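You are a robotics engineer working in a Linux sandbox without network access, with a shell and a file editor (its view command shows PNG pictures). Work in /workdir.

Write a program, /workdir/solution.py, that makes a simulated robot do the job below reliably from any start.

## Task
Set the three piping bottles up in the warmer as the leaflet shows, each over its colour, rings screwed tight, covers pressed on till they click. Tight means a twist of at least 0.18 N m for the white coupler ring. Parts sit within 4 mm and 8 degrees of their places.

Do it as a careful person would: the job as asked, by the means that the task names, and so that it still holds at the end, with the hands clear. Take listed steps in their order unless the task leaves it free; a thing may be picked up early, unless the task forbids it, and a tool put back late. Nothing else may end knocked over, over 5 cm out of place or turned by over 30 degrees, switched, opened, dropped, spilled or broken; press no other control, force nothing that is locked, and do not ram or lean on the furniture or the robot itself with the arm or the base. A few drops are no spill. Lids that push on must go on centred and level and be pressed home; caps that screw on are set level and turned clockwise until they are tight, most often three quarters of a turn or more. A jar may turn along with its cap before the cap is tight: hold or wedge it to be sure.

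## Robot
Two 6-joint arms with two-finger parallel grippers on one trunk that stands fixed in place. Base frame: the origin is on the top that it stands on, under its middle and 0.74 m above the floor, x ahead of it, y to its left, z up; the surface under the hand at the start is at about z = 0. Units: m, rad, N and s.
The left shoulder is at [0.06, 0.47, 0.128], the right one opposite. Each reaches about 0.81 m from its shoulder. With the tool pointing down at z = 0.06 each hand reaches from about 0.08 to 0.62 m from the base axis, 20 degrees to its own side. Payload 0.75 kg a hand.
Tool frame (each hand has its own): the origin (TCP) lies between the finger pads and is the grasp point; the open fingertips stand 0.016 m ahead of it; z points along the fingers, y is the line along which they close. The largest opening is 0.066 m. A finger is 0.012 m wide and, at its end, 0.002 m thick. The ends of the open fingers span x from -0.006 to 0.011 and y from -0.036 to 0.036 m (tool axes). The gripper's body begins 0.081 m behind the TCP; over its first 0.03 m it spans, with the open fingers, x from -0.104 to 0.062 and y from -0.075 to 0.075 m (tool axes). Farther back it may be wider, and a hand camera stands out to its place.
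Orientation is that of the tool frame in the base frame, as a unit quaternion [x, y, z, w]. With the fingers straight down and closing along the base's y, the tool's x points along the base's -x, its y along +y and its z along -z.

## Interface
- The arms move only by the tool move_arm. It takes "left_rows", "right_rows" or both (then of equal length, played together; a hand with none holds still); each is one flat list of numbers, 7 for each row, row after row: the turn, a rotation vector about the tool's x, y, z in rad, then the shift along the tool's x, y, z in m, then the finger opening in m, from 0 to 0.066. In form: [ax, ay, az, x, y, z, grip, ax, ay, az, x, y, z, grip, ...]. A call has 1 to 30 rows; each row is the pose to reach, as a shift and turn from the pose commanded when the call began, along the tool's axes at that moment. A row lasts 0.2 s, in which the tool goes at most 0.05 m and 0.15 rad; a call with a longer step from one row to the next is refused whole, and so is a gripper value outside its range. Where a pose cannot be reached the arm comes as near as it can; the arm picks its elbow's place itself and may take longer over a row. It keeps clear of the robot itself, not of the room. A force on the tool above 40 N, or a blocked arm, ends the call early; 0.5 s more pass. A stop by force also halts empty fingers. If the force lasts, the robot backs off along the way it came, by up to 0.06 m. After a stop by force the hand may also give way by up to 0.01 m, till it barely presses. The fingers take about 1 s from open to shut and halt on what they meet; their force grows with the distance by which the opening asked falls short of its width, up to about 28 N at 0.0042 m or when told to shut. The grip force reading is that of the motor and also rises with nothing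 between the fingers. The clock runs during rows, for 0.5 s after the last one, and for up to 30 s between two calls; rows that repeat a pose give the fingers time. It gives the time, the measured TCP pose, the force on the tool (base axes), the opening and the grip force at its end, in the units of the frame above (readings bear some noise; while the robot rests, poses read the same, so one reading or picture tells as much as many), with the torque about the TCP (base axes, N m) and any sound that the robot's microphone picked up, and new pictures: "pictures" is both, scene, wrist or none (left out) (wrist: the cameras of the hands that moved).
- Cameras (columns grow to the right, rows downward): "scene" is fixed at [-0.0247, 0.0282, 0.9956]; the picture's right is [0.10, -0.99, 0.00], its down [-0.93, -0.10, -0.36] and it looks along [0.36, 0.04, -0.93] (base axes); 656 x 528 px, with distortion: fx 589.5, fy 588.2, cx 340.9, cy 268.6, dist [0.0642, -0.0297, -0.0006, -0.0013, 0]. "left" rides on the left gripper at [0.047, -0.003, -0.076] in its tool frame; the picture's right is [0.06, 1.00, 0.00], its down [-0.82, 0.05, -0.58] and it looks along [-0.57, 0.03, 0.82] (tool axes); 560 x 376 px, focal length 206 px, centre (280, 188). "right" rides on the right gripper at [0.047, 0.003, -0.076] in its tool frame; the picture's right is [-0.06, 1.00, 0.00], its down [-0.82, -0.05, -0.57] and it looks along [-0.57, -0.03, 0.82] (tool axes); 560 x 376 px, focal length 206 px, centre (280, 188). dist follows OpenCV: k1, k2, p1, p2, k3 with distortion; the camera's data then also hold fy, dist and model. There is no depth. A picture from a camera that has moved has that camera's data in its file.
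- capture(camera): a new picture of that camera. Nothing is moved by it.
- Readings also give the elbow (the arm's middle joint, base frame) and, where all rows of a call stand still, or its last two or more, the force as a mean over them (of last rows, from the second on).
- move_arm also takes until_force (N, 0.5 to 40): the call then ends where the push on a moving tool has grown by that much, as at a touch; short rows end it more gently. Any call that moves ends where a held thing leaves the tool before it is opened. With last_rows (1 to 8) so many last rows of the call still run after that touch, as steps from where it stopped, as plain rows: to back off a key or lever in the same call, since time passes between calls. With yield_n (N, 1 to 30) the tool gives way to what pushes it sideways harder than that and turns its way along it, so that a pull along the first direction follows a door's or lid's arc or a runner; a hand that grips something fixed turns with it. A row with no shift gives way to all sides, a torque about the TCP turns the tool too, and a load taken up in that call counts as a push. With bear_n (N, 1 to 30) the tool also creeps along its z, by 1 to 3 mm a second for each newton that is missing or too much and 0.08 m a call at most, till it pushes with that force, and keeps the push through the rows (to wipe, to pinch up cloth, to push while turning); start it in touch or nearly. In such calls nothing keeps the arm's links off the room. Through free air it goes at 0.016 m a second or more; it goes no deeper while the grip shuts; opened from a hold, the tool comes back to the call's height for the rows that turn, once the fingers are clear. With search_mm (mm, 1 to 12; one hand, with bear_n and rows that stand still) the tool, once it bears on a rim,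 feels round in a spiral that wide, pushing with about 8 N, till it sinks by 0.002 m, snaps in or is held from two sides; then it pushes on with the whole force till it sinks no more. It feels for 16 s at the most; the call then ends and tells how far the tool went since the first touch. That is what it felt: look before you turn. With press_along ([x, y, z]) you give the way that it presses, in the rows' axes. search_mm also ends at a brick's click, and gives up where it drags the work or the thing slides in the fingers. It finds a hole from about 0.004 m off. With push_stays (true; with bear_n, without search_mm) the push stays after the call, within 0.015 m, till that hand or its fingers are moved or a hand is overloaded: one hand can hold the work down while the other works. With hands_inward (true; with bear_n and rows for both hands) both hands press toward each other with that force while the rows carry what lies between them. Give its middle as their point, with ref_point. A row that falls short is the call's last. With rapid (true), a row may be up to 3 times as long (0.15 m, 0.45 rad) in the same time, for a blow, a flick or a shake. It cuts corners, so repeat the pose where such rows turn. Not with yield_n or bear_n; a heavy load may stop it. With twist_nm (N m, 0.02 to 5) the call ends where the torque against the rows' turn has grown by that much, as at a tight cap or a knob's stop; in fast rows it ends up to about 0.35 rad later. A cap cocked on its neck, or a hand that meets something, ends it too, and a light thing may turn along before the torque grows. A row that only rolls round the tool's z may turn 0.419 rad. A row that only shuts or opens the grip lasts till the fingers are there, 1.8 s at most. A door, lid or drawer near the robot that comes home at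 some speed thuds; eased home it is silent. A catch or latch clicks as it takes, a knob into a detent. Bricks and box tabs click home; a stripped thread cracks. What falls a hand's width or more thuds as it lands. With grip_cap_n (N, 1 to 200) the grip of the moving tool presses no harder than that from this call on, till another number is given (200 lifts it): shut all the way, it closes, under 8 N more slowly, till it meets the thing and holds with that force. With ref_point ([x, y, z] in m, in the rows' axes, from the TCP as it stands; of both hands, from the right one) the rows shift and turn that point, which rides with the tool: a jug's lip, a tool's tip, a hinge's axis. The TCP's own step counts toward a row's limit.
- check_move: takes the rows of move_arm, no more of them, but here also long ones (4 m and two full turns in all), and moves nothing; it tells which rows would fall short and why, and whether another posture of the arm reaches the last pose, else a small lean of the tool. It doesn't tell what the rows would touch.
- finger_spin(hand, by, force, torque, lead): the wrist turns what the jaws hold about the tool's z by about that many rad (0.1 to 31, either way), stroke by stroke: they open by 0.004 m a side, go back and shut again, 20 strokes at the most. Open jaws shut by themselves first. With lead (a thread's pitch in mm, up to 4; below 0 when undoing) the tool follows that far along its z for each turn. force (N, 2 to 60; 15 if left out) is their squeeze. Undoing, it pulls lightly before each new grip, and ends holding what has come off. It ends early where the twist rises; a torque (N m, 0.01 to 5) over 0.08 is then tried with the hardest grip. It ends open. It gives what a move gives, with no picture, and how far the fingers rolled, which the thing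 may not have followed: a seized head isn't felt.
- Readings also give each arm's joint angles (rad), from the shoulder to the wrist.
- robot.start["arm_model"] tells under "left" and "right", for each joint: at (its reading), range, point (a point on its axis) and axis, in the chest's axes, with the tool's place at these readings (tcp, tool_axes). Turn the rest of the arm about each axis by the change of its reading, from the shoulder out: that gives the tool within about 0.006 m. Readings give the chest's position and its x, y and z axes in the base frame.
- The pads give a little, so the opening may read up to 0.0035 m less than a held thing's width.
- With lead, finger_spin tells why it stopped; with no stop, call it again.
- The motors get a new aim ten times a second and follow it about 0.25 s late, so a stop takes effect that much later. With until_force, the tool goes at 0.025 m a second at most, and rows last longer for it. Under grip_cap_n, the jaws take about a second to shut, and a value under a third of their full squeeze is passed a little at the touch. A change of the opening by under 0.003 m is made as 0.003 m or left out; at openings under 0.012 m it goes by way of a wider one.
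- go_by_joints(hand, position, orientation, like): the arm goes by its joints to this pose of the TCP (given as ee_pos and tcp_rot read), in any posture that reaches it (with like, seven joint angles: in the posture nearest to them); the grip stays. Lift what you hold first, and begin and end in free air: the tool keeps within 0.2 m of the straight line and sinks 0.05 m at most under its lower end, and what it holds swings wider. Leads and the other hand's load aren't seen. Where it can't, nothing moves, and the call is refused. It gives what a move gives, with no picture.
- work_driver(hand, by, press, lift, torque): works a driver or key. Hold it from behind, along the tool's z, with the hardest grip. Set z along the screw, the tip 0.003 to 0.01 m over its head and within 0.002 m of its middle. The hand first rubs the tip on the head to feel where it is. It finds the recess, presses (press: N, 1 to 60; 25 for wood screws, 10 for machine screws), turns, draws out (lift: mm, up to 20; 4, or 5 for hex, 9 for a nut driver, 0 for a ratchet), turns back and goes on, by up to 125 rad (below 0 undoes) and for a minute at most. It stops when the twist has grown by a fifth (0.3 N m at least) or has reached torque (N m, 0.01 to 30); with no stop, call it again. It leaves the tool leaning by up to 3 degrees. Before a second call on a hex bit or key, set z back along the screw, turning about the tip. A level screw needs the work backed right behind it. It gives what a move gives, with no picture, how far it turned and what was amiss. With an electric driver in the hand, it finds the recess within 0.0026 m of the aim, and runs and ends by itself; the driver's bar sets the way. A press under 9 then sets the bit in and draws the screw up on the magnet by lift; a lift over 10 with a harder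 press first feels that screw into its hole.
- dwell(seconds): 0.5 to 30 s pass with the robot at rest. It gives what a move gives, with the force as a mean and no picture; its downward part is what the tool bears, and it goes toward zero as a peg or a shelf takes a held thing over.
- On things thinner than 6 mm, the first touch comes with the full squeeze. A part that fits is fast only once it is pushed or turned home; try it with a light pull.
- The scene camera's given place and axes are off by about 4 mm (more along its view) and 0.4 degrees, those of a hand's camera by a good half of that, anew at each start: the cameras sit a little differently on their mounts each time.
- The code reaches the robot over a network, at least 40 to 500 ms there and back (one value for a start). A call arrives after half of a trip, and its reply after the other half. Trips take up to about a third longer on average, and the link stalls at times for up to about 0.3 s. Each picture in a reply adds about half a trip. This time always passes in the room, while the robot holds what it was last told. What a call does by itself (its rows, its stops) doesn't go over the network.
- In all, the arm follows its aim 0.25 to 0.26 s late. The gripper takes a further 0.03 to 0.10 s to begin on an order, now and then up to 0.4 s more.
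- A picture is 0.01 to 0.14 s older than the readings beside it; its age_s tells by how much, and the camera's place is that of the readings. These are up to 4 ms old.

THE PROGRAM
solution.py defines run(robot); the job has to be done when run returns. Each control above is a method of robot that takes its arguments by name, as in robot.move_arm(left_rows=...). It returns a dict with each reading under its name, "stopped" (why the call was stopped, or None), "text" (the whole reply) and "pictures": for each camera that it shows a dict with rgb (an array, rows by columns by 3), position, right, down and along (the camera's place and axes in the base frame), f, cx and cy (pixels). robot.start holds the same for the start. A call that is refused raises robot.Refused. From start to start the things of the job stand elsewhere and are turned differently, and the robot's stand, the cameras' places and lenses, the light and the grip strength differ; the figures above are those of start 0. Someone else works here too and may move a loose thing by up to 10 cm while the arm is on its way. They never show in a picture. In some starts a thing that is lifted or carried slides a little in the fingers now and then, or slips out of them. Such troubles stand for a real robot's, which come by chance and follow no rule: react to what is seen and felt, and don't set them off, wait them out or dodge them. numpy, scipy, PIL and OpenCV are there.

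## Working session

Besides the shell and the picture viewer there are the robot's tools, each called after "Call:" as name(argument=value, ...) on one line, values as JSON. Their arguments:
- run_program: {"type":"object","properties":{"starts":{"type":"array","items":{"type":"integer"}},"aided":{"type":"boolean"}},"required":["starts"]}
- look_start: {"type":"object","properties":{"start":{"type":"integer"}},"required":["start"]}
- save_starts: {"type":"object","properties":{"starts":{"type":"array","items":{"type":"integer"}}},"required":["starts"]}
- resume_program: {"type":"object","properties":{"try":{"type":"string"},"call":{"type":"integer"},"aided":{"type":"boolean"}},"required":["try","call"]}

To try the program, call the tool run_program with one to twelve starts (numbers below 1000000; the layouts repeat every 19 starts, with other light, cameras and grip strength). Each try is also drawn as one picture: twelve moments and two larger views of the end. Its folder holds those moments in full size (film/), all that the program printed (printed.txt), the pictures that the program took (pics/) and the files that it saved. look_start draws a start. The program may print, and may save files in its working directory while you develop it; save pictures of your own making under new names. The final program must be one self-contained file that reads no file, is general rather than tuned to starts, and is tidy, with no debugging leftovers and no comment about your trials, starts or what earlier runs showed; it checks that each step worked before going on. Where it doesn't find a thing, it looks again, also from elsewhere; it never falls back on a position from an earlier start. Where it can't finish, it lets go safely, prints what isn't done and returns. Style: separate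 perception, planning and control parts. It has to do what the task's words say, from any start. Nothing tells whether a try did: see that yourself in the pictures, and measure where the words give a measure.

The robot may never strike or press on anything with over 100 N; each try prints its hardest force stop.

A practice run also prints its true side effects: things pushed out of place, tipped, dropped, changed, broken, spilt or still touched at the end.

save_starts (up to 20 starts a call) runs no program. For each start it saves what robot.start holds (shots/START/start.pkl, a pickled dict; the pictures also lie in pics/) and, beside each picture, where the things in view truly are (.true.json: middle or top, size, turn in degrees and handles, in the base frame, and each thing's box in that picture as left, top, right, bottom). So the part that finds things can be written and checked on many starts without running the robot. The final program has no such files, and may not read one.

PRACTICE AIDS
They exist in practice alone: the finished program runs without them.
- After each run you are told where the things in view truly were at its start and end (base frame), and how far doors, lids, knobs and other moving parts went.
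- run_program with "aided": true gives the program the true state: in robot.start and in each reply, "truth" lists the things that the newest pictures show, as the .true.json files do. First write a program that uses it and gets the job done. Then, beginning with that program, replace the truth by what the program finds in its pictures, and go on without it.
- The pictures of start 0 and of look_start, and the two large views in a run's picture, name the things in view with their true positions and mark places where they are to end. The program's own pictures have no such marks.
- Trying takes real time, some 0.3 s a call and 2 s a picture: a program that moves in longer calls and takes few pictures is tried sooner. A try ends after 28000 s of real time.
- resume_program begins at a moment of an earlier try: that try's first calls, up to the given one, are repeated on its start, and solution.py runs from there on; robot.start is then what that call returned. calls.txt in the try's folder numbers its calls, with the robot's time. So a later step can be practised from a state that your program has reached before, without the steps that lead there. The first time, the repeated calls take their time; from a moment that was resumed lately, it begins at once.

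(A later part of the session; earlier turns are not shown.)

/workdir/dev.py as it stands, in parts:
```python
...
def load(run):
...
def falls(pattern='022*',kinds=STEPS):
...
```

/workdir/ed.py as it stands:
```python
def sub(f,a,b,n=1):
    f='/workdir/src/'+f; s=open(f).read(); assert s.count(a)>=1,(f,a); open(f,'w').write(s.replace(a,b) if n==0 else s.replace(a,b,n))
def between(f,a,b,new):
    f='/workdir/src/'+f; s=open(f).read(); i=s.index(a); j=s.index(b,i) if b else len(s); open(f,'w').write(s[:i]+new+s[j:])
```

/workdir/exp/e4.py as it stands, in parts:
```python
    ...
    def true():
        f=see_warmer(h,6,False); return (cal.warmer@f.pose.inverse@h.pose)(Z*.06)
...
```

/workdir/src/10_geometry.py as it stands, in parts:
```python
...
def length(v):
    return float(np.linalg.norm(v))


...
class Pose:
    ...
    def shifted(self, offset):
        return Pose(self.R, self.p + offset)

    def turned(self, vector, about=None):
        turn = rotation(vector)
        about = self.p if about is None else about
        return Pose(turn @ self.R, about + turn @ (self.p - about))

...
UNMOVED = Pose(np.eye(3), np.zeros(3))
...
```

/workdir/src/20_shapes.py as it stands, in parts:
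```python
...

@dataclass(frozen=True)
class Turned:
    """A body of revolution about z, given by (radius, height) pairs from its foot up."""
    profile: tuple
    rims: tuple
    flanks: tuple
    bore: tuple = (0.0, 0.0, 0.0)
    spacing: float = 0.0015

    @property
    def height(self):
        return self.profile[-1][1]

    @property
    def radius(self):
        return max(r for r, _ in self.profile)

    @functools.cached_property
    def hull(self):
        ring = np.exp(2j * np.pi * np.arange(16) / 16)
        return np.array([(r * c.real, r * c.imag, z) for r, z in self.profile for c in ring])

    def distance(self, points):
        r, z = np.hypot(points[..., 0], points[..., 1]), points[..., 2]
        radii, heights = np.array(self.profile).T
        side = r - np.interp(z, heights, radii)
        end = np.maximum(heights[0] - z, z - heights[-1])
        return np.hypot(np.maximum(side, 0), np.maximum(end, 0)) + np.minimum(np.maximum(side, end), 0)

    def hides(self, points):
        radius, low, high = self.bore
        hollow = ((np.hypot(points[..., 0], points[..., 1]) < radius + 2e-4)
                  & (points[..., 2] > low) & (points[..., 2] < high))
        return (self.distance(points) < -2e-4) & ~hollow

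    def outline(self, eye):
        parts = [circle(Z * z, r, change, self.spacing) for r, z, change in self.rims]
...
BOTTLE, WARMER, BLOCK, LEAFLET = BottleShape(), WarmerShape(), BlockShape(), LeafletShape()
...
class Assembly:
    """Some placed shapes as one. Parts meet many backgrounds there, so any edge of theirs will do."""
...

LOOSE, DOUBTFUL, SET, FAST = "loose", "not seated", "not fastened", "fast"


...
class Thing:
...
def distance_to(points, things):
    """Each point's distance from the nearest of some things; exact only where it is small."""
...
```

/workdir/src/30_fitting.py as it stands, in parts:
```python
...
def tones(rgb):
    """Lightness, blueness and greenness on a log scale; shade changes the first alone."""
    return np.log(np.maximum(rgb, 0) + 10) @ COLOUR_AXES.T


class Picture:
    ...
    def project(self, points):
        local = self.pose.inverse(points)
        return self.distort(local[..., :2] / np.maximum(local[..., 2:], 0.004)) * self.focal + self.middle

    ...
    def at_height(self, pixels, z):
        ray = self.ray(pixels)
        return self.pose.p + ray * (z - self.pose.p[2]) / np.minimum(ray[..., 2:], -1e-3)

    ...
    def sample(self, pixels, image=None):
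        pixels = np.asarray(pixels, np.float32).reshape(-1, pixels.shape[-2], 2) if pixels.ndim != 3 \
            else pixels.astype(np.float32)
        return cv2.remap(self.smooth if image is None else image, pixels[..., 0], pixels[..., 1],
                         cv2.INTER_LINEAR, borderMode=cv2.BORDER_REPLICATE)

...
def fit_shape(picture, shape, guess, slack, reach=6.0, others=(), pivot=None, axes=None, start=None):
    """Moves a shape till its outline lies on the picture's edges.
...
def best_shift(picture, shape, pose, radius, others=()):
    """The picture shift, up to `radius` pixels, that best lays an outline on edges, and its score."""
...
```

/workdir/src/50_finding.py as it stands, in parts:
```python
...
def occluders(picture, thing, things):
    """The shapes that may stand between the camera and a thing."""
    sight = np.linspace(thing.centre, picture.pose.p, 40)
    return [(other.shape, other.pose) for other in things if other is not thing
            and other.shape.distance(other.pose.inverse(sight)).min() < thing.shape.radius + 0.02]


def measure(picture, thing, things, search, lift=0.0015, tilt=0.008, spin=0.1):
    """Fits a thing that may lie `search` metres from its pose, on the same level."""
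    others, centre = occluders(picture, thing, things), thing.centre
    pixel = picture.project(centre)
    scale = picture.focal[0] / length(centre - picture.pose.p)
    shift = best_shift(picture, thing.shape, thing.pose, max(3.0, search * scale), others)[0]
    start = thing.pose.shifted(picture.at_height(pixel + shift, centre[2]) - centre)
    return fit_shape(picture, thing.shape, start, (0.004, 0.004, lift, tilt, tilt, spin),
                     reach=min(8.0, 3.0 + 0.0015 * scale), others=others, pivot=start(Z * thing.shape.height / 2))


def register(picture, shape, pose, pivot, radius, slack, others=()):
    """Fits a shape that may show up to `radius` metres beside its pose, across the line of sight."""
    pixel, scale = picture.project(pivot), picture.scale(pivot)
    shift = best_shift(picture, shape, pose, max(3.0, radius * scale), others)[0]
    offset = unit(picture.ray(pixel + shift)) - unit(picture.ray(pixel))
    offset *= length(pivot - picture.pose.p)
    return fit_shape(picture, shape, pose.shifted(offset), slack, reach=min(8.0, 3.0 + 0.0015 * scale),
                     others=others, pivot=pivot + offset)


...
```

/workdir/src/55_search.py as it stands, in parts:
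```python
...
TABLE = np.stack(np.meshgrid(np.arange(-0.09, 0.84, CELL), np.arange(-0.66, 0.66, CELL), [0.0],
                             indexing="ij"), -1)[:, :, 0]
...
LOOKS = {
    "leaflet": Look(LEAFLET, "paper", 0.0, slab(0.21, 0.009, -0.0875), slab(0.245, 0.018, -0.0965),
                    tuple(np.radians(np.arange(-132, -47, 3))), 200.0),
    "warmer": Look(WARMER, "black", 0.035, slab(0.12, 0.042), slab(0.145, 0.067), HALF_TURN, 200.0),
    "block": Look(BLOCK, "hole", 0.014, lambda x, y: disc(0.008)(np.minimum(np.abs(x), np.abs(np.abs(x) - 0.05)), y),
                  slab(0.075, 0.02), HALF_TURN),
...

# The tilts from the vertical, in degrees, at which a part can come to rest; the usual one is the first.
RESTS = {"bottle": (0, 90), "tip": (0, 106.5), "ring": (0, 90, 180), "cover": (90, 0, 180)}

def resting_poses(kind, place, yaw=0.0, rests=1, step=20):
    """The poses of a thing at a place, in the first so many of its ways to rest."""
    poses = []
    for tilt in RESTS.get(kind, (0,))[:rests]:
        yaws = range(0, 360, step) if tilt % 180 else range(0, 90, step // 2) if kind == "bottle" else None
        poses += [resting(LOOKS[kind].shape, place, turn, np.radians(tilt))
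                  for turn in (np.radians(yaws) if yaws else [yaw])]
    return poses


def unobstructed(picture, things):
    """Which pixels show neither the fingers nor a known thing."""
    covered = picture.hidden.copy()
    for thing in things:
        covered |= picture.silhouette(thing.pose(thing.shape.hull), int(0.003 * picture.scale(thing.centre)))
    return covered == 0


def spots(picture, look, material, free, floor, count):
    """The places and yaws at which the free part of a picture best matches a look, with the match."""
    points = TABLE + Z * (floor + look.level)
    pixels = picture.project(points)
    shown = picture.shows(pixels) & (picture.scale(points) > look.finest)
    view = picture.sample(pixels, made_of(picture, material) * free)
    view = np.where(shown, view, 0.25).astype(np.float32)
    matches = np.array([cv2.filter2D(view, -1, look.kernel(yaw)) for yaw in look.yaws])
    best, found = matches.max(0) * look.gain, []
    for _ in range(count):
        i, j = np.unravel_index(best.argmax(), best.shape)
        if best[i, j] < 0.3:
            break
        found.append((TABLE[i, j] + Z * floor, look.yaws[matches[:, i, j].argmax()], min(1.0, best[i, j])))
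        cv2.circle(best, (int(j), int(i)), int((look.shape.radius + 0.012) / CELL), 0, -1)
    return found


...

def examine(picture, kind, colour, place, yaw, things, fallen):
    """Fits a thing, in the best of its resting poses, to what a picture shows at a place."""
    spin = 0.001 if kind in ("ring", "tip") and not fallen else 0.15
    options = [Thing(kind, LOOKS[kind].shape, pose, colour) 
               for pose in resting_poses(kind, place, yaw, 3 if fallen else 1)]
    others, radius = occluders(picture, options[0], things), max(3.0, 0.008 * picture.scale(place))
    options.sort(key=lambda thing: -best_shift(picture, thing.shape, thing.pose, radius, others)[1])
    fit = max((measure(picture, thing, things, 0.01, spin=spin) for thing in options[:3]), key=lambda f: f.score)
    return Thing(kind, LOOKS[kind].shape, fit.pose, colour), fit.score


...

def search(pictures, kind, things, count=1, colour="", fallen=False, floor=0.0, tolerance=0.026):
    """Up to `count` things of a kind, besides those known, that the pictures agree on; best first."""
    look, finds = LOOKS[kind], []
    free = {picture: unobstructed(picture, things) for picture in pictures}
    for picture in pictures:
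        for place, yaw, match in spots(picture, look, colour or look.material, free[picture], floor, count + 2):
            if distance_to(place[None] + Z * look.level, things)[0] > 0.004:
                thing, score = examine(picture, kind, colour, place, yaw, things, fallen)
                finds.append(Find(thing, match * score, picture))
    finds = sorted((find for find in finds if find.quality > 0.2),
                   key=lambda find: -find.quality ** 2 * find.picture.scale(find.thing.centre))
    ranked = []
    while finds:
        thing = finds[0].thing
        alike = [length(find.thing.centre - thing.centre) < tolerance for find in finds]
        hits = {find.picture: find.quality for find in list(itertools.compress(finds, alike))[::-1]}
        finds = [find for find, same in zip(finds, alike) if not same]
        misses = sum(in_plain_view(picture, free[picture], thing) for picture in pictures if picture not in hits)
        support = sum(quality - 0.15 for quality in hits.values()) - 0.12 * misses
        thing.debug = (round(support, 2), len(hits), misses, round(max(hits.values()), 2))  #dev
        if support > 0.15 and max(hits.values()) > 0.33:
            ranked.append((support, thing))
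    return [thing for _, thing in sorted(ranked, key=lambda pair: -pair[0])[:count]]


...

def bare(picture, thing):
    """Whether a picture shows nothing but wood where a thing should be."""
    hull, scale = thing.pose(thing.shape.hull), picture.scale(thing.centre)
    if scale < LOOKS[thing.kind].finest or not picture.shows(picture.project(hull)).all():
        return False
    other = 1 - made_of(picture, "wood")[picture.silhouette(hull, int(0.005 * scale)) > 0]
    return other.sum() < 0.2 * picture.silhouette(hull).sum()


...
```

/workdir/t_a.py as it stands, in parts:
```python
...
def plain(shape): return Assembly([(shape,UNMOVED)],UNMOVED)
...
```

```bash
cd /workdir && cat src/90_job.py; cat exp/dev0.py; cat mk.sh; cat t_a.py; cat dev.py; cat exp/fumble.py exp/drop.py
```

```text
# ----------------------------------------------------------------------------
# The job
# ----------------------------------------------------------------------------
PATIENCE = 10


class Job(Skills):
    """Surveys the table and then works through the leaflet's steps in their order."""

    def __init__(self, robot):
        super().__init__(robot)
        self.looks = itertools.count()
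        self.failed = []

    def look_around(self):
        """Pictures of the whole table, from the scene camera and, from new places, from both hands."""
        pictures, number = [], next(self.looks)
        for hand in self.hands.values():
            hand.opening = OPEN
            for q in survey_postures(hand.arm, number):
                self.go(hand, q, look="wrist")
                pictures.append(hand.picture())
        self.park(hand)
        return [self.scene_picture()] + pictures

    def calibrate_cameras(self):
        for hand in self.hands.values():
            self.calibration.see_fingers(hand.picture())
            hand.grip(0.04, look="wrist")
            self.calibration.see_fingers(hand.picture())
        self.calibration.solve()

    def calibrate_arms(self, pictures):
        """Looks at the warmer from many sides; the pictures are added to those given."""
        calibration, workplace = self.calibration, self.workplace
        for hand in self.hands.values():
            for q in tour(hand.q, calibration_views(calibration, hand.side, workplace.things, 6)):
                self.go(hand, q, look="wrist")
                pictures.append(hand.picture())
                calibration.see_warmer(pictures[-1], workplace.of("bottle"), 25)
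                calibration.solve()
        calibration.align_scene(pictures[0], workplace.of("bottle"))

    def survey(self):
        self.workplace = workplace = Workplace(self.arms)
        calibration = self.calibration
        calibration.sightings.clear()
        self.calibrate_cameras()
        pictures = self.look_around()
        for kind in ("leaflet", "warmer"):
            if not workplace.find(pictures, kind, tolerance=0.05):
                raise Setback(f"the {kind} was not found")
        calibration.warmer = workplace.warmer.pose
        for picture in pictures[1:]:
            calibration.see_warmer(picture, [], 35)
        calibration.solve()
        pictures = [calibration.place(picture) for picture in pictures]
        for colour in COLOURS:
            workplace.find(pictures, "bottle", colour, tolerance=0.04)
        self.calibrate_arms(pictures)
        pictures = [calibration.place(picture) for picture in pictures]
        workplace.warmer.pose, workplace.overview = calibration.warmer, pictures[0]
        workplace.things = workplace.without(*workplace.of("leaflet", "bottle"))
        workplace.find(pictures, "leaflet", tolerance=0.05)
        workplace.find_parts(pictures)
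        workplace.find(pictures, "block")
        labels = read_labels(pictures, workplace.warmer, workplace.things)
        if labels is None:
            raise Setback("the warmer's colours could not be read")
        workplace.warmer.pose, workplace.colours = labels

    def survey_again(self):
        """Looks anew for all loose parts, which may have been moved or have fallen."""
        workplace = self.workplace
        pictures = self.look_around()
        workplace.things, workplace.overview = workplace.without(*workplace.loose()), pictures[0]
        workplace.follow_warmer(pictures)
        workplace.find_parts(pictures, fallen=True)

    def bring(self, kind, slots):
        if len(self.workplace.loose(kind)) < len(slots):
            self.survey_again()
        if len(self.workplace.loose(kind)) < len(slots):
            raise Setback(f"a {kind} was not found")
        plan = plan_transfer(self.arms, self.workplace, kind, slots, self.failed)
        if plan is None:
            raise Setback(f"no way was found to bring a {kind} to its place")
        trace("PLAN", plan.part.name, plan.part.centre * 1e3, plan.side, "slot", plan.slot, "cost %.1f" % plan.cost, "lean %.0f" % np.degrees(np.arcsin(-plan.take.tool.R[2, 0])))  #dev
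        hand = self.hands[plan.side]
        self.failed.append(plan)
        if not self.take(plan):
            return
        if plan.slot is None:
            self.put_on_table(hand, plan.goal)
        else:
            self.put_in(hand, plan.slot)
        self.failed.clear()

    def advance(self):
        """Does the next thing that is open."""
        if self.workplace.colours is None:
            return self.survey()
        stacks = self.workplace.stacks
        for slot, stack in enumerate(stacks):
            if stack and stack[-1].state == DOUBTFUL:
                return self.set_again(slot)
            if stack and stack[-1].state == SET:
                return self.screw(slot) if stack[-1].kind == "ring" else self.press(slot)
        level = min(len(stack) for stack in stacks)
        self.bring(STEPS[level], [slot for slot, stack in enumerate(stacks) if len(stack) == level])

    def free_hands(self):
        """Gets the hands clear and empty after a setback."""
        for hand in self.hands.values():
            if hand.part:
                hand.grip(0.0)
                if hand.gap < GRIPS[hand.part.kind].width - 0.007:
                    self.workplace.things.remove(hand.part)
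                    hand.part = None
            if not hand.part and hand.gap < 0.05:
                hand.grip(min(OPEN, hand.gap + 0.016))
            if hand.pose.p[2] < 0.2:
                hand.rise(STAND_OFF)
            if hand.part:
                goal = plan_set_down(hand.arm, hand.part, hand.hold, self.workplace.things)
                if goal is None:
                    raise Setback(f"there is no place to leave the {hand.part.name}")
                self.put_on_table(hand, goal)

    def work(self):
        """Advances till all is done, or till many attempts in a row have brought nothing."""
        least, stalled, troubled = np.inf, 0, False
        while stalled < PATIENCE and self.workplace.undone():
            if max(h.reply["clock"] for h in self.hands.values()) > 1350: break  #dev
            try:
                if troubled:
                    self.free_hands()
                troubled = False
                self.advance()
            except (Setback, self.robot.Refused) as setback:
                print(f"Setback: {setback}"[:200])
                trace("SETBACK", setback)  #dev
                troubled = True
            left = len(self.workplace.undone())
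            least, stalled = min(least, left), 0 if left < least else stalled + 1
        return troubled

    def finish(self, troubled):
        """Leaves the hands empty and out of the way, and tells how things stand."""
        for _ in range(3):
            try:
                if troubled:
                    self.free_hands()
                for hand in self.hands.values():
                    self.park(hand)
                break
            except (Setback, self.robot.Refused):
                troubled = True
        undone = self.workplace.undone()
        print("Not done: " + "; ".join(undone) if undone else "All three bottles are set up.")


def run(robot):
    job = Job(robot)
    begin(job)  #dev
    job.finish(job.work())
    trace("END", len(job.workplace.undone()), "cpu", time.process_time(), "rss", __import__("resource").getrusage(0).ru_maxrss // 1024)  #dev


import pickle, time, os, sys
np.set_printoptions(precision=1,suppress=True,linewidth=220)
OUT=open('log.txt','w'); PK=open('log.pkl','wb'); COUNT=[0]; TRUTH={}; JOB=[]
def trace(*a): print(*a,file=OUT,flush=True)
def pack(pics): return {k:{**v,'rgb':cv2.imencode('.png',np.asarray(v['rgb']),[16,1])[1]} for k,v in pics.items()}
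def record(**e): pickle.dump(e,PK); PK.flush()
def begin(job): JOB.append(job); record(start={**job.robot.start,'pictures':pack(job.robot.start['pictures'])})
def state():
    W=JOB[0].workplace
    return dict(things=[(t.kind,t.colour,t.pose.R,t.pose.p,t.state) for t in W.things],stacks=[[W.things.index(p) for p in s] for s in W.stacks],colours=W.colours,
        hands={s:(h.command,h.opening,h.part and h.part in W.things and W.things.index(h.part),h.hold and (h.hold.R,h.hold.p),(h.bias.R,h.bias.p)) for s,h in JOB[0].hands.items()},scene=JOB[0].calibration.scene.p)
def trace_call(h,options):
    r=h.reply; s=h.side; c=h.calibration
    f=sys._getframe(1); names=[]
    while f and f.f_code.co_name!='run': names.append(f.f_code.co_name); f=f.f_back
    tag='<'.join([n for n in names if n not in('send','follow','travel','drive')][:3])
    record(n=COUNT[0],side=s,tag=tag,rep={**r,'pictures':pack({k:v for k,v in r['pictures'].items() if k==s})},q=h.q,command=h.command.copy(),raw=h.reading,state=c.state.copy(),mount=(c.mount(s).R,c.mount(s).p),options=dict(options),previous=getattr(h,'previous',None),job=state())
    extra={k:v for k,v in r.items() if not k.startswith(('left','right','chest')) and k not in('stopped','text','clock','pictures','truth')}
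    tr=''
    if r.get('truth') and r['pictures']:
        t=min(r['truth'],key=lambda t:length(np.array(t['centre'])-h.pose.p))
        if length(np.array(t['centre'])-h.pose.p)<.09: tr='| %s %s y%s t%s'%(t['name'].split()[-1],(np.array(t['centre'])*1e3).round().astype(int),t['yaw'],t['tilt'])
    trace(COUNT[0],tag,s[0],'t=%.0f'%r['clock'],h.pose.p*1e3,'F',r[s+'_contact_force'],'Tz',r[s+'_ft_torque'][2],'gap',h.gap,(r['stopped'] or '')[:130],extra or '',tr); COUNT[0]+=1
def trace_scene(r): record(scene=pack({'scene':r['pictures']['scene']}),truth=r.get('truth'))
def trace_found(kind,found,missing):
    if missing: trace('   found',kind,'%d/%d'%(len(found),missing),*[(t.colour,(t.centre*1e3).round().astype(int).tolist(),round(float(t.debug[0]),1)) for t in found])
def trace_fit(what,fit,expected,point):
    record(fit=(what,fit.pose.R,fit.pose.p,fit.score,expected.R,expected.p))
    trace('   fit',what,'%.2f n=%d'%(fit.score,fit.count),((fit.pose@expected.inverse)(point)-point)*1e3,np.degrees(rotation_vector(fit.pose.R@expected.R.T)))
#!/bin/bash
cd /workdir; cat src/*.py exp/dev0.py "$@" > solution.py; python3 -m py_compile solution.py
from dev import *
def plain(shape): return Assembly([(shape,UNMOVED)],UNMOVED)
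def identify(pictures,part,place,things,mode):
    shape=plain(part.shape) if mode else part.shape
    guesses=[]
    for picture in pictures:
        options=resting_poses(part.kind,place,rests=3)
        others=occluders(picture,part,things); radius=0.02*picture.scale(place)
        ranked=sorted(((*best_shift(picture,shape,pose,radius,others),pose) for pose in options),key=lambda r:-r[1])
        for shift,_,pose in ranked[:4]:
            centre=pose(Z*part.shape.height/2)
            pose=pose.shifted(picture.at_height(picture.project(centre)+shift,centre[2])-centre)
            guesses.append(fit_shape(picture,shape,pose,(0.004,0.004,0.001,0.008,0.008,0.15),reach=5,others=others,pivot=pose(Z*part.shape.height/2)).pose)
    if part.kind in('ring','cover'): guesses+=[pose.turned(pose.R[:,1]*np.pi,pose(Z*part.shape.height/2)) for pose in guesses]
    res=[]
    for pose in guesses:
        c=pose(Z*part.shape.height/2)
        fits=[register(P,shape,pose,c,0.003,(0.002,0.002,0.002,0.01,0.01,0.05),occluders(P,part,things)) for P in pictures]
        n=np.array([f.count for f in fits])**.5+1e-9
        res.append((float(np.dot([f.score for f in fits],n)/n.sum()),pose))
    res.sort(key=lambda r:-r[0])
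    return res
rng=np.random.default_rng(0); ims=[]
for F in falls(kinds=sys.argv[2:]):
    t=F['t']; kind=F['kind']; sh=SH[kind]; floor=.046 if t['centre'][2]>.05 else .014 if t['centre'][2]==.027 else 0
    place=F['c']*(1,1,0)+np.r_[rng.normal(size=2)*.006,floor]
    part=Thing(kind,sh,resting_poses(kind,place)[0],F['colour']); t0=time.time()
    res=identify(F['pics'],part,place,F['W'].things,int(sys.argv[1])); s,pose=res[0]
    rival=next((r[0] for r in res if r[1].R[:,2]@pose.R[:,2]<.8),0)
    ax=pose.R[:,2]
    print(F['run'][9:],F['n'],kind,'t',t['tilt'],'y',t['yaw'],'| %.2f rival %.2f'%(s,rival),'t%.0f y%.0f'%(np.degrees(np.arccos(ax[2])),np.degrees(np.arctan2(ax[1],ax[0]))),((pose(Z*sh.height/2)-F['c'])*1e3).round(),'%.0fs'%(time.time()-t0),flush=True)
    for P in F['pics']:
        b=kind=='bottle'; f=register(P,plain(sh),pose,pose(Z*sh.height/2),0.003,(0.002,0.002,0.002,0.01,0.01,0.05))
        im=draw(P,[(sh,f.pose)],scale=.8 if b else 1.6,crop=(P.project(F['c']),84 if b else 42)); cv2.putText(im,'%s %d %.2f'%(F['run'][9:],F['n'],f.score),(2,12),0,.4,(0,255,255),1); ims.append(im)
mont(ims,'viz/m.png',12)
import glob,pickle,json,sys,time
for f in sorted(glob.glob('/workdir/src/*.py')): exec(compile(open(f).read(),f,'exec'))
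np.set_printoptions(precision=2,suppress=True,linewidth=160)
from mont import mont
def draw(pic,items,scale=2,gamma=.7,crop=None):
    im=(255*(pic.rgb/255)**gamma).astype(np.uint8)[...,::-1].copy()
    im[pic.hidden>0]=im[pic.hidden>0]*.6+[60,0,0]
    im=cv2.resize(im,None,fx=scale,fy=scale,interpolation=cv2.INTER_CUBIC)
    for k,it in enumerate(items):
        o=visible_outline(pic,it[0],it[1],it[2] if len(it)>2 else ())
        for u in o.pixels: cv2.circle(im,tuple((((u+.5)*scale-.5)*16).round().astype(int).tolist()),10 if scale<4 else 16,[(0,255,0),(0,0,255),(255,255,0),(255,0,255)][k%4],-1,cv2.LINE_AA,4)
    if crop is not None:
        c,r=crop; x,y=int(c[0]*scale),int(c[1]*scale); r=int(r*scale); im=np.pad(im,((r,r),(r,r),(0,0))); x=min(max(x,0),im.shape[1]-2*r);y=min(max(y,0),im.shape[0]-2*r); im=im[y:y+2*r,x:x+2*r].copy()
    return im
def tcp(rep,s): return Pose(Rotation.from_quat(rep[s+'_tcp_rot']).as_matrix(),np.array(rep[s+'_ee_pos']))
def truthpose(t): return upright(t['centre'][0],t['centre'][1],0,np.radians(t['yaw']))
def unpack(p): return {k:{**v,'rgb':cv2.imdecode(v['rgb'],1)} for k,v in p.items()}
def records(run):
    f=open(f'runs/{run}/log.pkl','rb'); out=[]
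    while True:
        try: out.append(pickle.load(f))
        except EOFError: return out
def load(run):
    S=int(run.split('start')[-1]); st=pickle.load(open(f'shots/{S%19}/start.pkl','rb')); L={}; e=None
    for r in records(run):
        if 'n' in r: e=L[r['n']]=r
        elif 'fit' in r and e is not None: e.setdefault('fits',[]).append(r['fit'])
        elif 'start' in r: st={**r['start'],'pictures':unpack(r['start']['pictures'])}; L['start']=st
        elif 'scene' in r: L.setdefault('scenes',[]).append(r)
        elif 'shot' in r and e is not None: e['rep']['pictures']=r['shot']
    return L,{s:Arm(st,s) for s in SIDES}
def pic_of(e,A,mask=True):
    s=e['side']; T=A[s].pose(e['q']); P=Picture(unpack(e['rep']['pictures'])[s],s,e['raw'],e['rep'][s+'_finger_gap']); P.pose=T@Pose(*e['mount'])
    if mask:
        for h in Fingers(P.gap).hulls(): P.hidden|=P.silhouette(T(h),3)
    return P,T
RUNS=[f'016_start{S}' for S in (19,20,21,22,25,27,28,30,31,32,35,37)]
def survey(run,final=True):
    L,A=load(run); cal=Calibration(L['start']); E=[e for k,e in L.items() if isinstance(k,int)]
    cal.state=(E[-1] if final else E[3])['state'].copy(); pics=[pic_of(e,A)[0] for e in E[2:] if e['rep']['pictures']]
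    for P in pics: cal.place(P)
    T={}
    for tr in [L['start']['truth'],L['scenes'][0]['truth']]+[e['rep'].get('truth',[]) for e in E]:
        for t in tr: T[t['name'],round(t['centre'][0]*20+.013),round(t['centre'][1]*20+.013)]=t
    U=[]
    for t in T.values():
        if not any(u['name']==t['name'] and length(np.subtract(u['centre'],t['centre']))<.01 for u in U): U.append(t)
    return cal,Picture(unpack(L['scenes'][0]['scene'])['scene']),pics,truth_things(U,A)
exec(open('/workdir/exp/truth.py').read())
def world(S):
    st=pickle.load(open(f'shots/{S}/start.pkl','rb')); A={s:Arm(st,s) for s in SIDES}
    return st,A,truth_things(json.load(open(f'shots/{S}/pics/000_scene.true.json'))['things'],A)
def trace(*a): print(*a)
def trace_found(*a): pass
def trace_fit(what,fit,expected,point): print('   fit',what,'%.2f n=%d'%(fit.score,fit.count),((fit.pose@expected.inverse)(point)-point)*1e3,np.degrees(rotation_vector(fit.pose.R@expected.R.T)))
SH=dict(warmer=WARMER,bottle=BOTTLE,tip=TIP,ring=RING,cover=COVER,block=BLOCK,leaflet=LEAFLET,post=CAMERA_POST,foot=ARM_FOOT)
def place_of(e,A):
    W=Workplace(A); j=e['job']; W.things=[Thing(k,SH[k],Pose(R,p),c,f) for k,c,R,p,f in j['things']]; W.stacks=[[W.things[i] for i in s] for s in j['stacks']]; W.colours=j['colours']; return W
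def show(run,calls,cols=3,scale=1.2,fits=True,out='viz/m.png'):
    L,A=load(run); ims=[]
    for n in calls:
        e=L[n]; P,T=pic_of(e,A); P.pose=Pose(*e['job']['hands'][e['side']][4])@P.pose
        im=draw(P,[],scale=scale); cv2.putText(im,str(n)+' '+e['tag'],(5,18),0,.6,(0,255,255),1); ims.append(im)
    mont(ims,out,cols)
def falls(pattern='022*',kinds=STEPS):
    for f in sorted(glob.glob(f'runs/{pattern}/log.pkl')):
        run=f.split('/')[1]; R=records(run); L,A=load(run); scene=None; first=None
        for i,r in enumerate(R):
            if 'scene' in r and 'n' not in r:
                scene=r; first=first or r
            if 'dropped' in r:
                kind,colour,t,n0=r['dropped']; n1=next((x['dropped_end'] for x in R[i:] if 'dropped_end' in x),n0)
                if kind not in kinds or n1<=n0: continue
                pics=[pic_of(L[n],A)[0] for n in range(n0,n1) if L[n]['rep']['pictures']]
                S,O=[Picture(unpack(s['scene'])['scene']) for s in (scene,first)]
                for P in (S,O): P.pose=Pose(P.pose.R,L[n0]['job']['scene'])
                W=place_of(L[n0],A); W.overview=O
                yield dict(run=run,n=n0,kind=kind,colour=colour,t=t,c=np.array(t['centre']),pics=pics,scene=S,W=W,A=A)

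class Fumbler:
    """Practice only: opens the fingers part way through a chosen move."""
    def __init__(self, robot):
        self.robot, self.share, self.Refused, self.start = robot, None, robot.Refused, robot.start
    def capture(self, **k): return self.robot.capture(**k)
    def move_arm(self, **k):
        key = 'left_rows' if 'left_rows' in k else 'right_rows'
        rows = np.array(k[key]).reshape(-1, 7)
        if self.share is None or rows[0, 6] > 0: return self.robot.move_arm(**k)
        rows = rows[:max(2, int(len(rows) * self.share))]; rows[-2:, 6] = 0.066; self.share = None
        k[key] = [float(v) for v in rows.ravel()]; k.pop('pictures', None)
        self.robot.move_arm(**k)
        r = self.robot.move_arm(**{key: [0.] * 7})
        return {**r, 'stopped': 'FUMBLED: the held thing left the tool'}

def run(robot):
    robot = Fumbler(robot); job = Job(robot); begin(job); job.survey(); W = job.workplace
    rng = np.random.default_rng(int(abs(robot.start['left_ee_pos'][0]) * 1e4)); KEY = dict(tip='steel', ring='ring', cover='cover', bottle='bottle')
    todo = [p for kind in ('tip', 'ring', 'cover') for p in W.loose(kind)] + W.loose('bottle')[:2]
    for part in todo:
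        try:
            options = stances(job.arms, part.kind, part.pose, W.without(part))
            slot = int(rng.integers(3)); goal = W.seat('bottle', slot).shifted(Z * (0 if part.kind == 'bottle' else .09))
            key, cost = cheapest(options, stances(job.arms, part.kind, goal, W.things))
            if key is None: key = min(options, key=lambda k: options[k].cost); goal = resting_poses(part.kind, free_places(part, W.things, 1)[0], rests=2)[-1 if part.kind == 'cover' else 0].shifted(Z * .08)
            hand = job.hands[key[0]]
            if not job.take(Transfer(part, key[0], hold_for(part.kind, key[1]), options[key], goal, slot, 0)): continue
            robot.share = rng.uniform(.25, .85)
            try: job.carry(hand, goal)
            except Setback: pass
            if robot.share is not None: robot.share = None; hand.grip(.066)
            hand.part = None; hand.opening = OPEN; W.things.remove(part); job.park(hand)
            r = robot.capture(camera='scene'); job.scene_picture(r)
            same = [t for t in r['truth'] if KEY[part.kind] in t['name'] and part.colour in t['name']]
            new = [t for t in same if all(length((np.array(t['centre']) - o.centre)[:2]) > .018 for o in W.of(part.kind))]
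            trace('DROPPED', part.name, new)
            if not new: continue
            c = np.array(new[0]['centre']); record(dropped=(part.kind, part.colour, new[0], COUNT[0]))
            side, views = close_views(job.arms, c * (1, 1, 0), W.things)
            for q in tour(job.hands[side].q, views):
                job.go(job.hands[side], q, look='wrist')
            record(dropped_end=COUNT[0])
            W.things.append(Thing(part.kind, part.shape, resting(part.shape, c * (1, 1, 0), np.radians(new[0]['yaw']), np.radians(new[0]['tilt'])), part.colour))
        except (Setback, ValueError, robot.Refused) as e:
            trace('SETBACK', e)
            try: job.free_hands()
            except Setback: pass
    trace('END')
```

```bash
cd /workdir && python3 -c "
import json,collections
c=collections.Counter()
for s in range(19):
    for t in json.load(open(f'shots/{s}/pics/000_scene.true.json'))['things']: c[t['name']]+=1
print(c)
"; cat exp/truth.py; cat ed.py; grep -n "warmer" runs/022_start103/log.txt | head -20; ls runs | tail -30 | tr '\n' ' '; df -h /workdir | tail -1
```

```text
Counter({'black tip cover': 57, 'steel piping tip': 56, 'white coupler ring': 55, 'melt warmer': 19, 'orange piping bottle': 19, 'green piping bottle': 19, 'purple piping bottle': 19, 'nozzle block': 19, 'leaflet': 19})

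def truth_things(T,arms):
    out=[]
    for t in T:
        n=t['name']; c=np.array(t['centre']); yaw=np.radians(t['yaw'])
        for key,kind,shape in (('warmer','warmer',WARMER),('bottle','bottle',BOTTLE),('steel','tip',TIP),('ring','ring',RING),('cover','cover',COVER),('block','block',BLOCK),('leaflet','leaflet',LEAFLET)):
            if key in n:
                pose=resting(shape,c*(1,1,0),yaw,np.radians(t["tilt"])) if t["tilt"]>45 else upright(c[0],c[1],max(0,t['foot_top_z'][0]),yaw)
                out.append(Thing(kind,shape,pose,n.split()[0] if kind=='bottle' else '')); break
    out.append(Thing('post',CAMERA_POST,upright(0,0)))
    out+=[Thing('foot',ARM_FOOT,upright(*a.shoulder[:2])) for a in arms.values()]
    return out
def sub(f,a,b,n=1):
    f='/workdir/src/'+f; s=open(f).read(); assert s.count(a)>=1,(f,a); open(f,'w').write(s.replace(a,b) if n==0 else s.replace(a,b,n))
def between(f,a,b,new):
    f='/workdir/src/'+f; s=open(f).read(); i=s.index(a); j=s.index(b,i) if b else len(s); open(f,'w').write(s[:i]+new+s[j:])
13:   found warmer 1/1 ('', [144, 148, 20], 0.6)
019_start64 019_start65 019_start66 020_start76 020_start77 020_start78 020_start79 020_start81 020_start82 020_start84 020_start85 021_start80 021_start83 021_start86 021_start87 021_start88 021_start89 021_start90 021_start91 021_start92 021_start93 021_start94 022_start101 022_start103 022_start105 022_start108 022_start111 022_start95 022_start97 022_start99 /dev/vda        252G  7.7G   74G  10% /
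```

```bash
cd /workdir && cp -r src old/src_022 && cat > e1.py <<'EOF'
from ed import *
# shapes
sub('20_shapes.py','''LOOSE, DOUBTFUL, SET, FAST = "loose", "not seated", "not fastened", "fast"
''','''def plain(shape):
    return Assembly([(shape, UNMOVED)], UNMOVED)


LOOSE, DOUBTFUL, SET, FAST = "loose", "not seated", "not fastened", "fast"
# The tilts from the vertical, in degrees, at which a part can come to rest; the usual one is the first.
RESTS = {"bottle": (0, 90), "tip": (0, 106.5), "ring": (0, 90, 180), "cover": (90, 0, 180)}
''')
sub('20_shapes.py','''    @property
    def name(self):
''','''    @property
    def base(self):
        """The point under its middle on the top that bears it: the table's, the block's or the warmer's."""
        lowest = self.pose(self.shape.hull)[:, 2].min()
        return np.r_[self.centre[:2], min((0.0, BLOCK.height, WARMER.height), key=lambda z: abs(z - lowest))]

    @property
    def usual(self):
        """Whether it rests on the table as its kind mostly does."""
        tilt = np.radians(RESTS.get(self.kind, (0,))[0])
        return abs(self.pose.R[2, 2] - np.cos(tilt)) < 0.5 and self.base[2] == 0

    @property
    def contour(self):
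        """The shape to fit to it: the colour changes at its edges hold for its usual rest alone."""
        return self.shape if self.usual else plain(self.shape)

    @property
    def name(self):
''')
# finding
between('50_finding.py','def measure(picture','def register(','''def measure(picture, thing, things, search, spin=0.1):
    """Fits a thing that may lie `search` metres from its pose, on the same level."""
    others, centre = occluders(picture, thing, things), thing.centre
    pixel, scale = picture.project(centre), picture.scale(centre)
    shift = best_shift(picture, thing.contour, thing.pose, max(3.0, search * scale), others)[0]
    offset = picture.at_height(pixel + shift, centre[2]) - centre
    return fit_shape(picture, thing.contour, thing.pose.shifted(offset), (0.004, 0.004, 0.0015, 0.008, 0.008, spin),
                     reach=min(8.0, 3.0 + 0.0015 * scale), others=others, pivot=centre + offset)


''')
# search
between('55_search.py','# The tilts from the vertical','def resting_poses','')
between('55_search.py','def examine(','@dataclass\nclass Find','''def examine(picture, kind, colour, place, yaw, things):
    """Fits a thing, resting as it usually does, to what a picture shows at a place."""
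    spin = 0.001 if kind in ("ring", "tip") else 0.15
    options = [Thing(kind, LOOKS[kind].shape, pose, colour) for pose in resting_poses(kind, place, yaw)]
    others, radius = occluders(picture, options[0], things), max(3.0, 0.008 * picture.scale(place))
    options.sort(key=lambda thing: -best_shift(picture, thing.shape, thing.pose, radius, others)[1])
    fit = max((measure(picture, thing, things, 0.01, spin) for thing in options[:3]), key=lambda fit: fit.score)
    return Thing(kind, LOOKS[kind].shape, fit.pose, colour), fit.score


''')
sub('55_search.py','colour="", fallen=False, floor=0.0, tolerance=0.026','colour="", tolerance=0.026')
sub('55_search.py','free[picture], floor, count + 2)','free[picture], 0.0, count + 2)')
sub('55_search.py','place, yaw, things, fallen)\n                finds','place, yaw, things)\n                finds')
sub('55_search.py','def bare(picture, thing):','''def traces(picture, kind, colour, things):
    """The places, on the table or on top of a thing, with some of a part's material that nothing accounts for."""
    look, material = LOOKS[kind], colour or LOOKS[kind].material
    found = [(place, match) for place, _, match in spots(picture, look, material, unobstructed(picture, things), 0.0, 5)
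             if distance_to(place[None] + Z * 0.01, things)[0] > 0.002]
    for stand in things:
        if stand.kind in ("warmer", "block"):
            others = [thing for thing in things if thing is not stand]
            free = unobstructed(picture, others)
            found += [(place, 0.6 * match) for place, _, match
                      in spots(picture, look, material, free, stand.shape.height, 3, within=stand)]
    return found


def novelty(before, now, point):
    """How much two pictures of the scene camera differ around a point: 0 to 1."""
    pixels = now.project(point + np.array(list(itertools.product(np.linspace(-0.009, 0.009, 5), repeat=3))))[None]
    change = np.linalg.norm(tones(now.sample(pixels)) - tones(before.sample(pixels)), axis=-1)
    return min(1.0, change.mean() / 0.2)


def suspects(pictures, overview, kind, colour, things):
    """The places where a lost part may lie, each with its weight; the first picture is the scene camera's."""
    marks = [mark for picture in pictures for mark in traces(picture, kind, colour, things)]
    marks, weighed = sorted(marks, key=lambda mark: -mark[1]), []
    while marks:
        alike = [length(place - marks[0][0]) < 0.006 + LOOKS[kind].shape.radius * 1.5 for place, _ in marks]
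        places, matches = zip(*itertools.compress(marks, alike))
        marks = [mark for mark, same in zip(marks, alike) if not same]
        place = np.average(places, axis=0, weights=np.square(matches))
        weighed.append((place, length(matches) * (0.4 + novelty(overview, pictures[0], place + Z * 0.008))))
    return weighed


def identify(pictures, part, things):
    """The rest in which near pictures from several sides best show a part about its place, and the score."""
    shape, place, middle = plain(part.shape), part.base, Z * part.shape.height / 2
    screens = [occluders(picture, part, things) for picture in pictures]
    guesses = []
    for picture, others in zip(pictures, screens):
        options = [(*best_shift(picture, shape, pose, 0.02 * picture.scale(place), others), pose)
                   for pose in resting_poses(part.kind, place, rests=3)]
        for shift, _, pose in sorted(options, key=lambda option: -option[1])[:4]:
            centre = picture.at_height(picture.project(pose(middle)) + shift, pose(middle)[2])
            guesses.append(fit_shape(picture, shape, pose.shifted(centre - pose(middle)),
                                     (0.004, 0.004, 0.001, 0.008, 0.008, 0.15), 5, others, centre).pose)
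    if part.kind in ("ring", "cover"):
        guesses += [pose.turned(pose.R[:, 1] * np.pi, pose(middle)) for pose in guesses]
    best = part, 0.0
    for pose in guesses:
        thing = Thing(part.kind, part.shape, pose, part.colour)
        fits = [register(picture, shape, pose, thing.centre, 0.003, (0.002, 0.002, 0.002, 0.01, 0.01, 0.05), others)
                for picture, others in zip(pictures, screens)]
        score = np.average([fit.score for fit in fits], weights=np.sqrt([fit.count + 1e-6 for fit in fits]))
        if score > best[1] and distance_to(thing.centre[None], things)[0] > 0.002:
            best = thing, score
    return best


def bare(picture, thing):''')
sub('55_search.py','def spots(picture, look, material, free, floor, count):','def spots(picture, look, material, free, floor, count, within=None):')
sub('55_search.py','''    best, found = matches.max(0) * look.gain, []
''','''    best, found = matches.max(0) * look.gain, []
    if within:
        best *= distance_to(TABLE + Z * floor / 2, [within]) < 0
''')
EOF
python3 e1.py && sed -i "s/^def trace_fit(what,fit,expected,point): print/def trace_fit(what,fit,expected,point):\n    if LOUD[0]: print/; s/^def trace(\*a): print(\*a)/LOUD=[0]\ndef trace(*a):\n    if LOUD[0]: print(*a)/" dev.py && cat > t_u.py <<'EOF'
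from dev import *
for F in falls():
    W=F['W']; t0=time.time()
    S=sorted(suspects([F['scene']],W.overview,F['kind'],F['colour'],W.things),key=lambda s:-s[1])
    d=[length((p-F['c'])[:2]) for p,_ in S]; k=next((i for i,x in enumerate(d) if x<.025),None)
    print(F['run'][9:],F['n'],F['kind'],'t',F['t']['tilt'],(F['c']*1e3).round().astype(int),'rank',k,'' if k is None else 'w %.2f d %.0f z %.0f'%(S[k][1],d[k]*1e3,S[k][0][2]*1e3),'rivals',[round(float(w),2) for i,(p,w) in enumerate(S) if i!=k][:3],flush=True)
EOF
python3 t_u.py
```

```text
101 32 tip t 107 [249  62   9] rank 0 w 0.96 d 4 z 0 rivals [0.44, 0.17, 0.17]
101 43 tip t 106 [299 -76   9] rank 1 w 0.98 d 2 z 0 rivals [1.11, 0.43, 0.17]
101 53 tip t 107 [226 134   9] rank 0 w 1.00 d 7 z 0 rivals [0.17, 0.17, 0.16]
101 63 ring t 0 [360  46   8] rank 0 w 1.07 d 3 z 0 rivals []
101 73 ring t 180 [267 -73   8] rank 0 w 0.71 d 4 z 0 rivals []
101 85 ring t 90 [ 527 -132   19] rank 0 w 0.88 d 8 z 0 rivals []
101 97 cover t 90 [319  95  10] rank 0 w 1.05 d 2 z 0 rivals [0.16, 0.15, 0.09]
101 108 cover t 90 [ 232 -308   10] rank 0 w 1.13 d 5 z 0 rivals [0.15, 0.15, 0.1]
101 119 bottle t 0 [440 330  46] rank 0 w 1.40 d 13 z 0 rivals []
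103 32 tip t 106 [327  65   9] rank 0 w 1.18 d 7 z 0 rivals [0.41, 0.32, 0.28]
103 43 tip t 106 [240 -28   9] rank None  rivals [1.0, 0.89, 0.84]
103 54 tip t 107 [227  16   9] rank 0 w 1.19 d 7 z 0 rivals [0.99, 0.93, 0.89]
103 65 ring t 180 [ 194 -295    8] rank 0 w 0.82 d 5 z 0 rivals [0.26, 0.22, 0.2]
103 75 ring t 22 [276 -29  14] rank 0 w 0.77 d 4 z 0 rivals [0.26, 0.23, 0.2]
103 85 ring t 0 [ 321 -375    8] rank 0 w 1.05 d 9 z 0 rivals [0.26, 0.22, 0.2]
103 96 cover t 90 [ 393 -117   10] rank 0 w 1.06 d 6 z 0 rivals [0.44, 0.39, 0.33]
103 108 bottle t 0 [219 365  46] rank 0 w 0.94 d 19 z 0 rivals []
103 118 bottle t 0 [ 33 272  46] rank 0 w 1.32 d 8 z 0 rivals []
105 32 tip t 106 [167  23   9] rank 0 w 0.94 d 9 z 0 rivals [0.47, 0.29, 0.29]
105 42 tip t 106 [ 189 -146    9] rank 0 w 0.95 d 9 z 0 rivals [0.47, 0.29, 0.28]
105 53 tip t 106 [  97 -102    9] rank 0 w 0.78 d 1 z 0 rivals [0.47, 0.29, 0.28]
105 63 ring t 0 [426 -76   8] rank 0 w 1.02 d 2 z 0 rivals [0.24, 0.21, 0.21]
105 73 ring t 0 [ 542 -245    8] rank 0 w 0.99 d 1 z 0 rivals [0.25, 0.21, 0.21]
105 83 ring t 180 [170  58   8] rank 0 w 0.52 d 2 z 0 rivals [0.25, 0.21, 0.21]
105 96 cover t 0 [ 359 -470   13] rank 0 w 0.77 d 7 z 0 rivals [0.44, 0.31, 0.25]
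105 107 bottle t 0 [266 359  46] rank 0 w 0.71 d 9 z 0 rivals []
105 118 bottle t 0 [425 217  46] rank 0 w 0.57 d 8 z 0 rivals []
108 31 tip t 107 [ 450 -164    9] rank 0 w 1.08 d 9 z 0 rivals [0.39, 0.34, 0.32]
108 41 tip t 107 [ 453 -134    9] rank 0 w 1.12 d 9 z 0 rivals [1.02, 0.39, 0.35]
108 51 tip t 107 [ 100 -161    9] rank 2 w 1.01 d 12 z 0 rivals [1.1, 1.04, 0.38]
108 61 ring t 180 [188  37   8] rank 0 w 0.85 d 10 z 0 rivals [0.19, 0.18, 0.15]
108 72 ring t 90 [ 525 -233   19] rank 0 w 1.18 d 13 z 0 rivals [0.19, 0.18, 0.16]
108 82 ring t 180 [ 494 -344    8] rank 0 w 0.84 d 8 z 0 rivals [0.19, 0.18, 0.15]
108 100 cover t 90 [ 305 -261   10] rank 0 w 1.10 d 7 z 0 rivals [0.39, 0.33, 0.3]
108 111 bottle t 0 [276 195  46] rank 0 w 0.98 d 13 z 0 rivals [0.15]
108 121 bottle t 90 [122 216  20] rank 0 w 1.98 d 12 z 0 rivals [0.14]
111 34 tip t 106 [368 -84   9] rank 1 w 1.15 d 11 z 0 rivals [1.16, 0.48, 0.47]
111 44 tip t 106 [486 -99   9] rank 0 w 1.17 d 9 z 0 rivals [1.17, 0.7, 0.53]
111 54 ring t 0 [191  21   8] rank 0 w 1.02 d 9 z 0 rivals [0.29, 0.25, 0.16]
111 64 ring t 0 [299 155   8] rank 0 w 1.03 d 12 z 0 rivals [0.31, 0.24, 0.16]
111 75 ring t 0 [342 -54   8] rank 0 w 0.85 d 7 z 0 rivals [0.3, 0.25, 0.17]
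111 86 cover t 90 [383  66  10] rank 0 w 0.82 d 12 z 0 rivals [0.71, 0.4, 0.37]
111 97 cover t 90 [ 371 -114   10] rank 0 w 0.92 d 11 z 0 rivals [0.72, 0.42, 0.39]
111 111 bottle t 90 [193 241  20] rank 0 w 1.84 d 8 z 0 rivals []
111 121 bottle t 0 [377 233  46] rank 0 w 0.66 d 11 z 0 rivals []
95 32 tip t 0 [348 141  21] rank 0 w 1.13 d 4 z 0 rivals [0.46, 0.35, 0.34]
95 42 tip t 106 [207  96   9] rank 0 w 1.00 d 11 z 0 rivals [0.52, 0.36, 0.34]
95 52 tip t 106 [ 464 -160    9] rank 0 w 1.20 d 4 z 0 rivals [0.58, 0.35, 0.34]
95 63 ring t 0 [315  16   8] rank 0 w 1.00 d 4 z 0 rivals [0.26, 0.18, 0.16]
95 74 ring t 180 [465 -56   8] rank 0 w 0.91 d 5 z 0 rivals [0.27, 0.19, 0.16]
95 85 ring t 0 [122  -1   8] rank None  rivals [0.25, 0.18, 0.17]
95 95 cover t 90 [ 83 183  10] rank 0 w 1.04 d 6 z 0 rivals [0.5, 0.46, 0.4]
95 107 cover t 90 [ 114 -228   10] rank 0 w 1.07 d 9 z 0 rivals [0.86, 0.41, 0.37]
95 125 bottle t 90 [256 174  20] rank 0 w 1.80 d 2 z 0 rivals []
97 47 tip t 106 [ 418 -338    9] rank 0 w 1.10 d 15 z 0 rivals [0.57, 0.32, 0.27]
97 60 ring t 90 [233 116  19] rank 0 w 0.93 d 2 z 0 rivals []
97 71 ring t 90 [ 443 -141   19] rank 0 w 1.23 d 7 z 0 rivals []
97 84 ring t 0 [307 406   8] rank 0 w 1.01 d 1 z 0 rivals []
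97 99 cover t 90 [412  57  10] rank 0 w 1.20 d 3 z 0 rivals [0.36, 0.36, 0.32]
97 112 bottle t 0 [448 150  46] rank 0 w 0.93 d 21 z 0 rivals []
97 122 bottle t 90 [390 176  20] rank 0 w 1.98 d 16 z 0 rivals []
99 32 tip t 106 [271  78   9] rank 0 w 1.07 d 8 z 0 rivals [0.29, 0.28, 0.28]
99 43 tip t 0 [242  84  21] rank 0 w 1.30 d 2 z 0 rivals [0.35, 0.29, 0.28]
99 53 tip t 106 [ 158 -156    9] rank 0 w 0.99 d 5 z 0 rivals [0.33, 0.29, 0.28]
99 64 ring t 0 [467 119   8] rank 0 w 1.01 d 2 z 0 rivals []
99 74 ring t 90 [385 -35  19] rank 0 w 1.28 d 2 z 0 rivals []
99 85 ring t 0 [ 91 -42   8] rank 0 w 0.99 d 3 z 0 rivals []
99 97 cover t 90 [244 116  10] rank 0 w 1.08 d 2 z 0 rivals [0.34, 0.33, 0.32]
99 107 bottle t 90 [500 176  20] rank 0 w 1.98 d 20 z 0 rivals []
99 117 bottle t 0 [265 317  46] rank 0 w 1.38 d 7 z 0 rivals []
```

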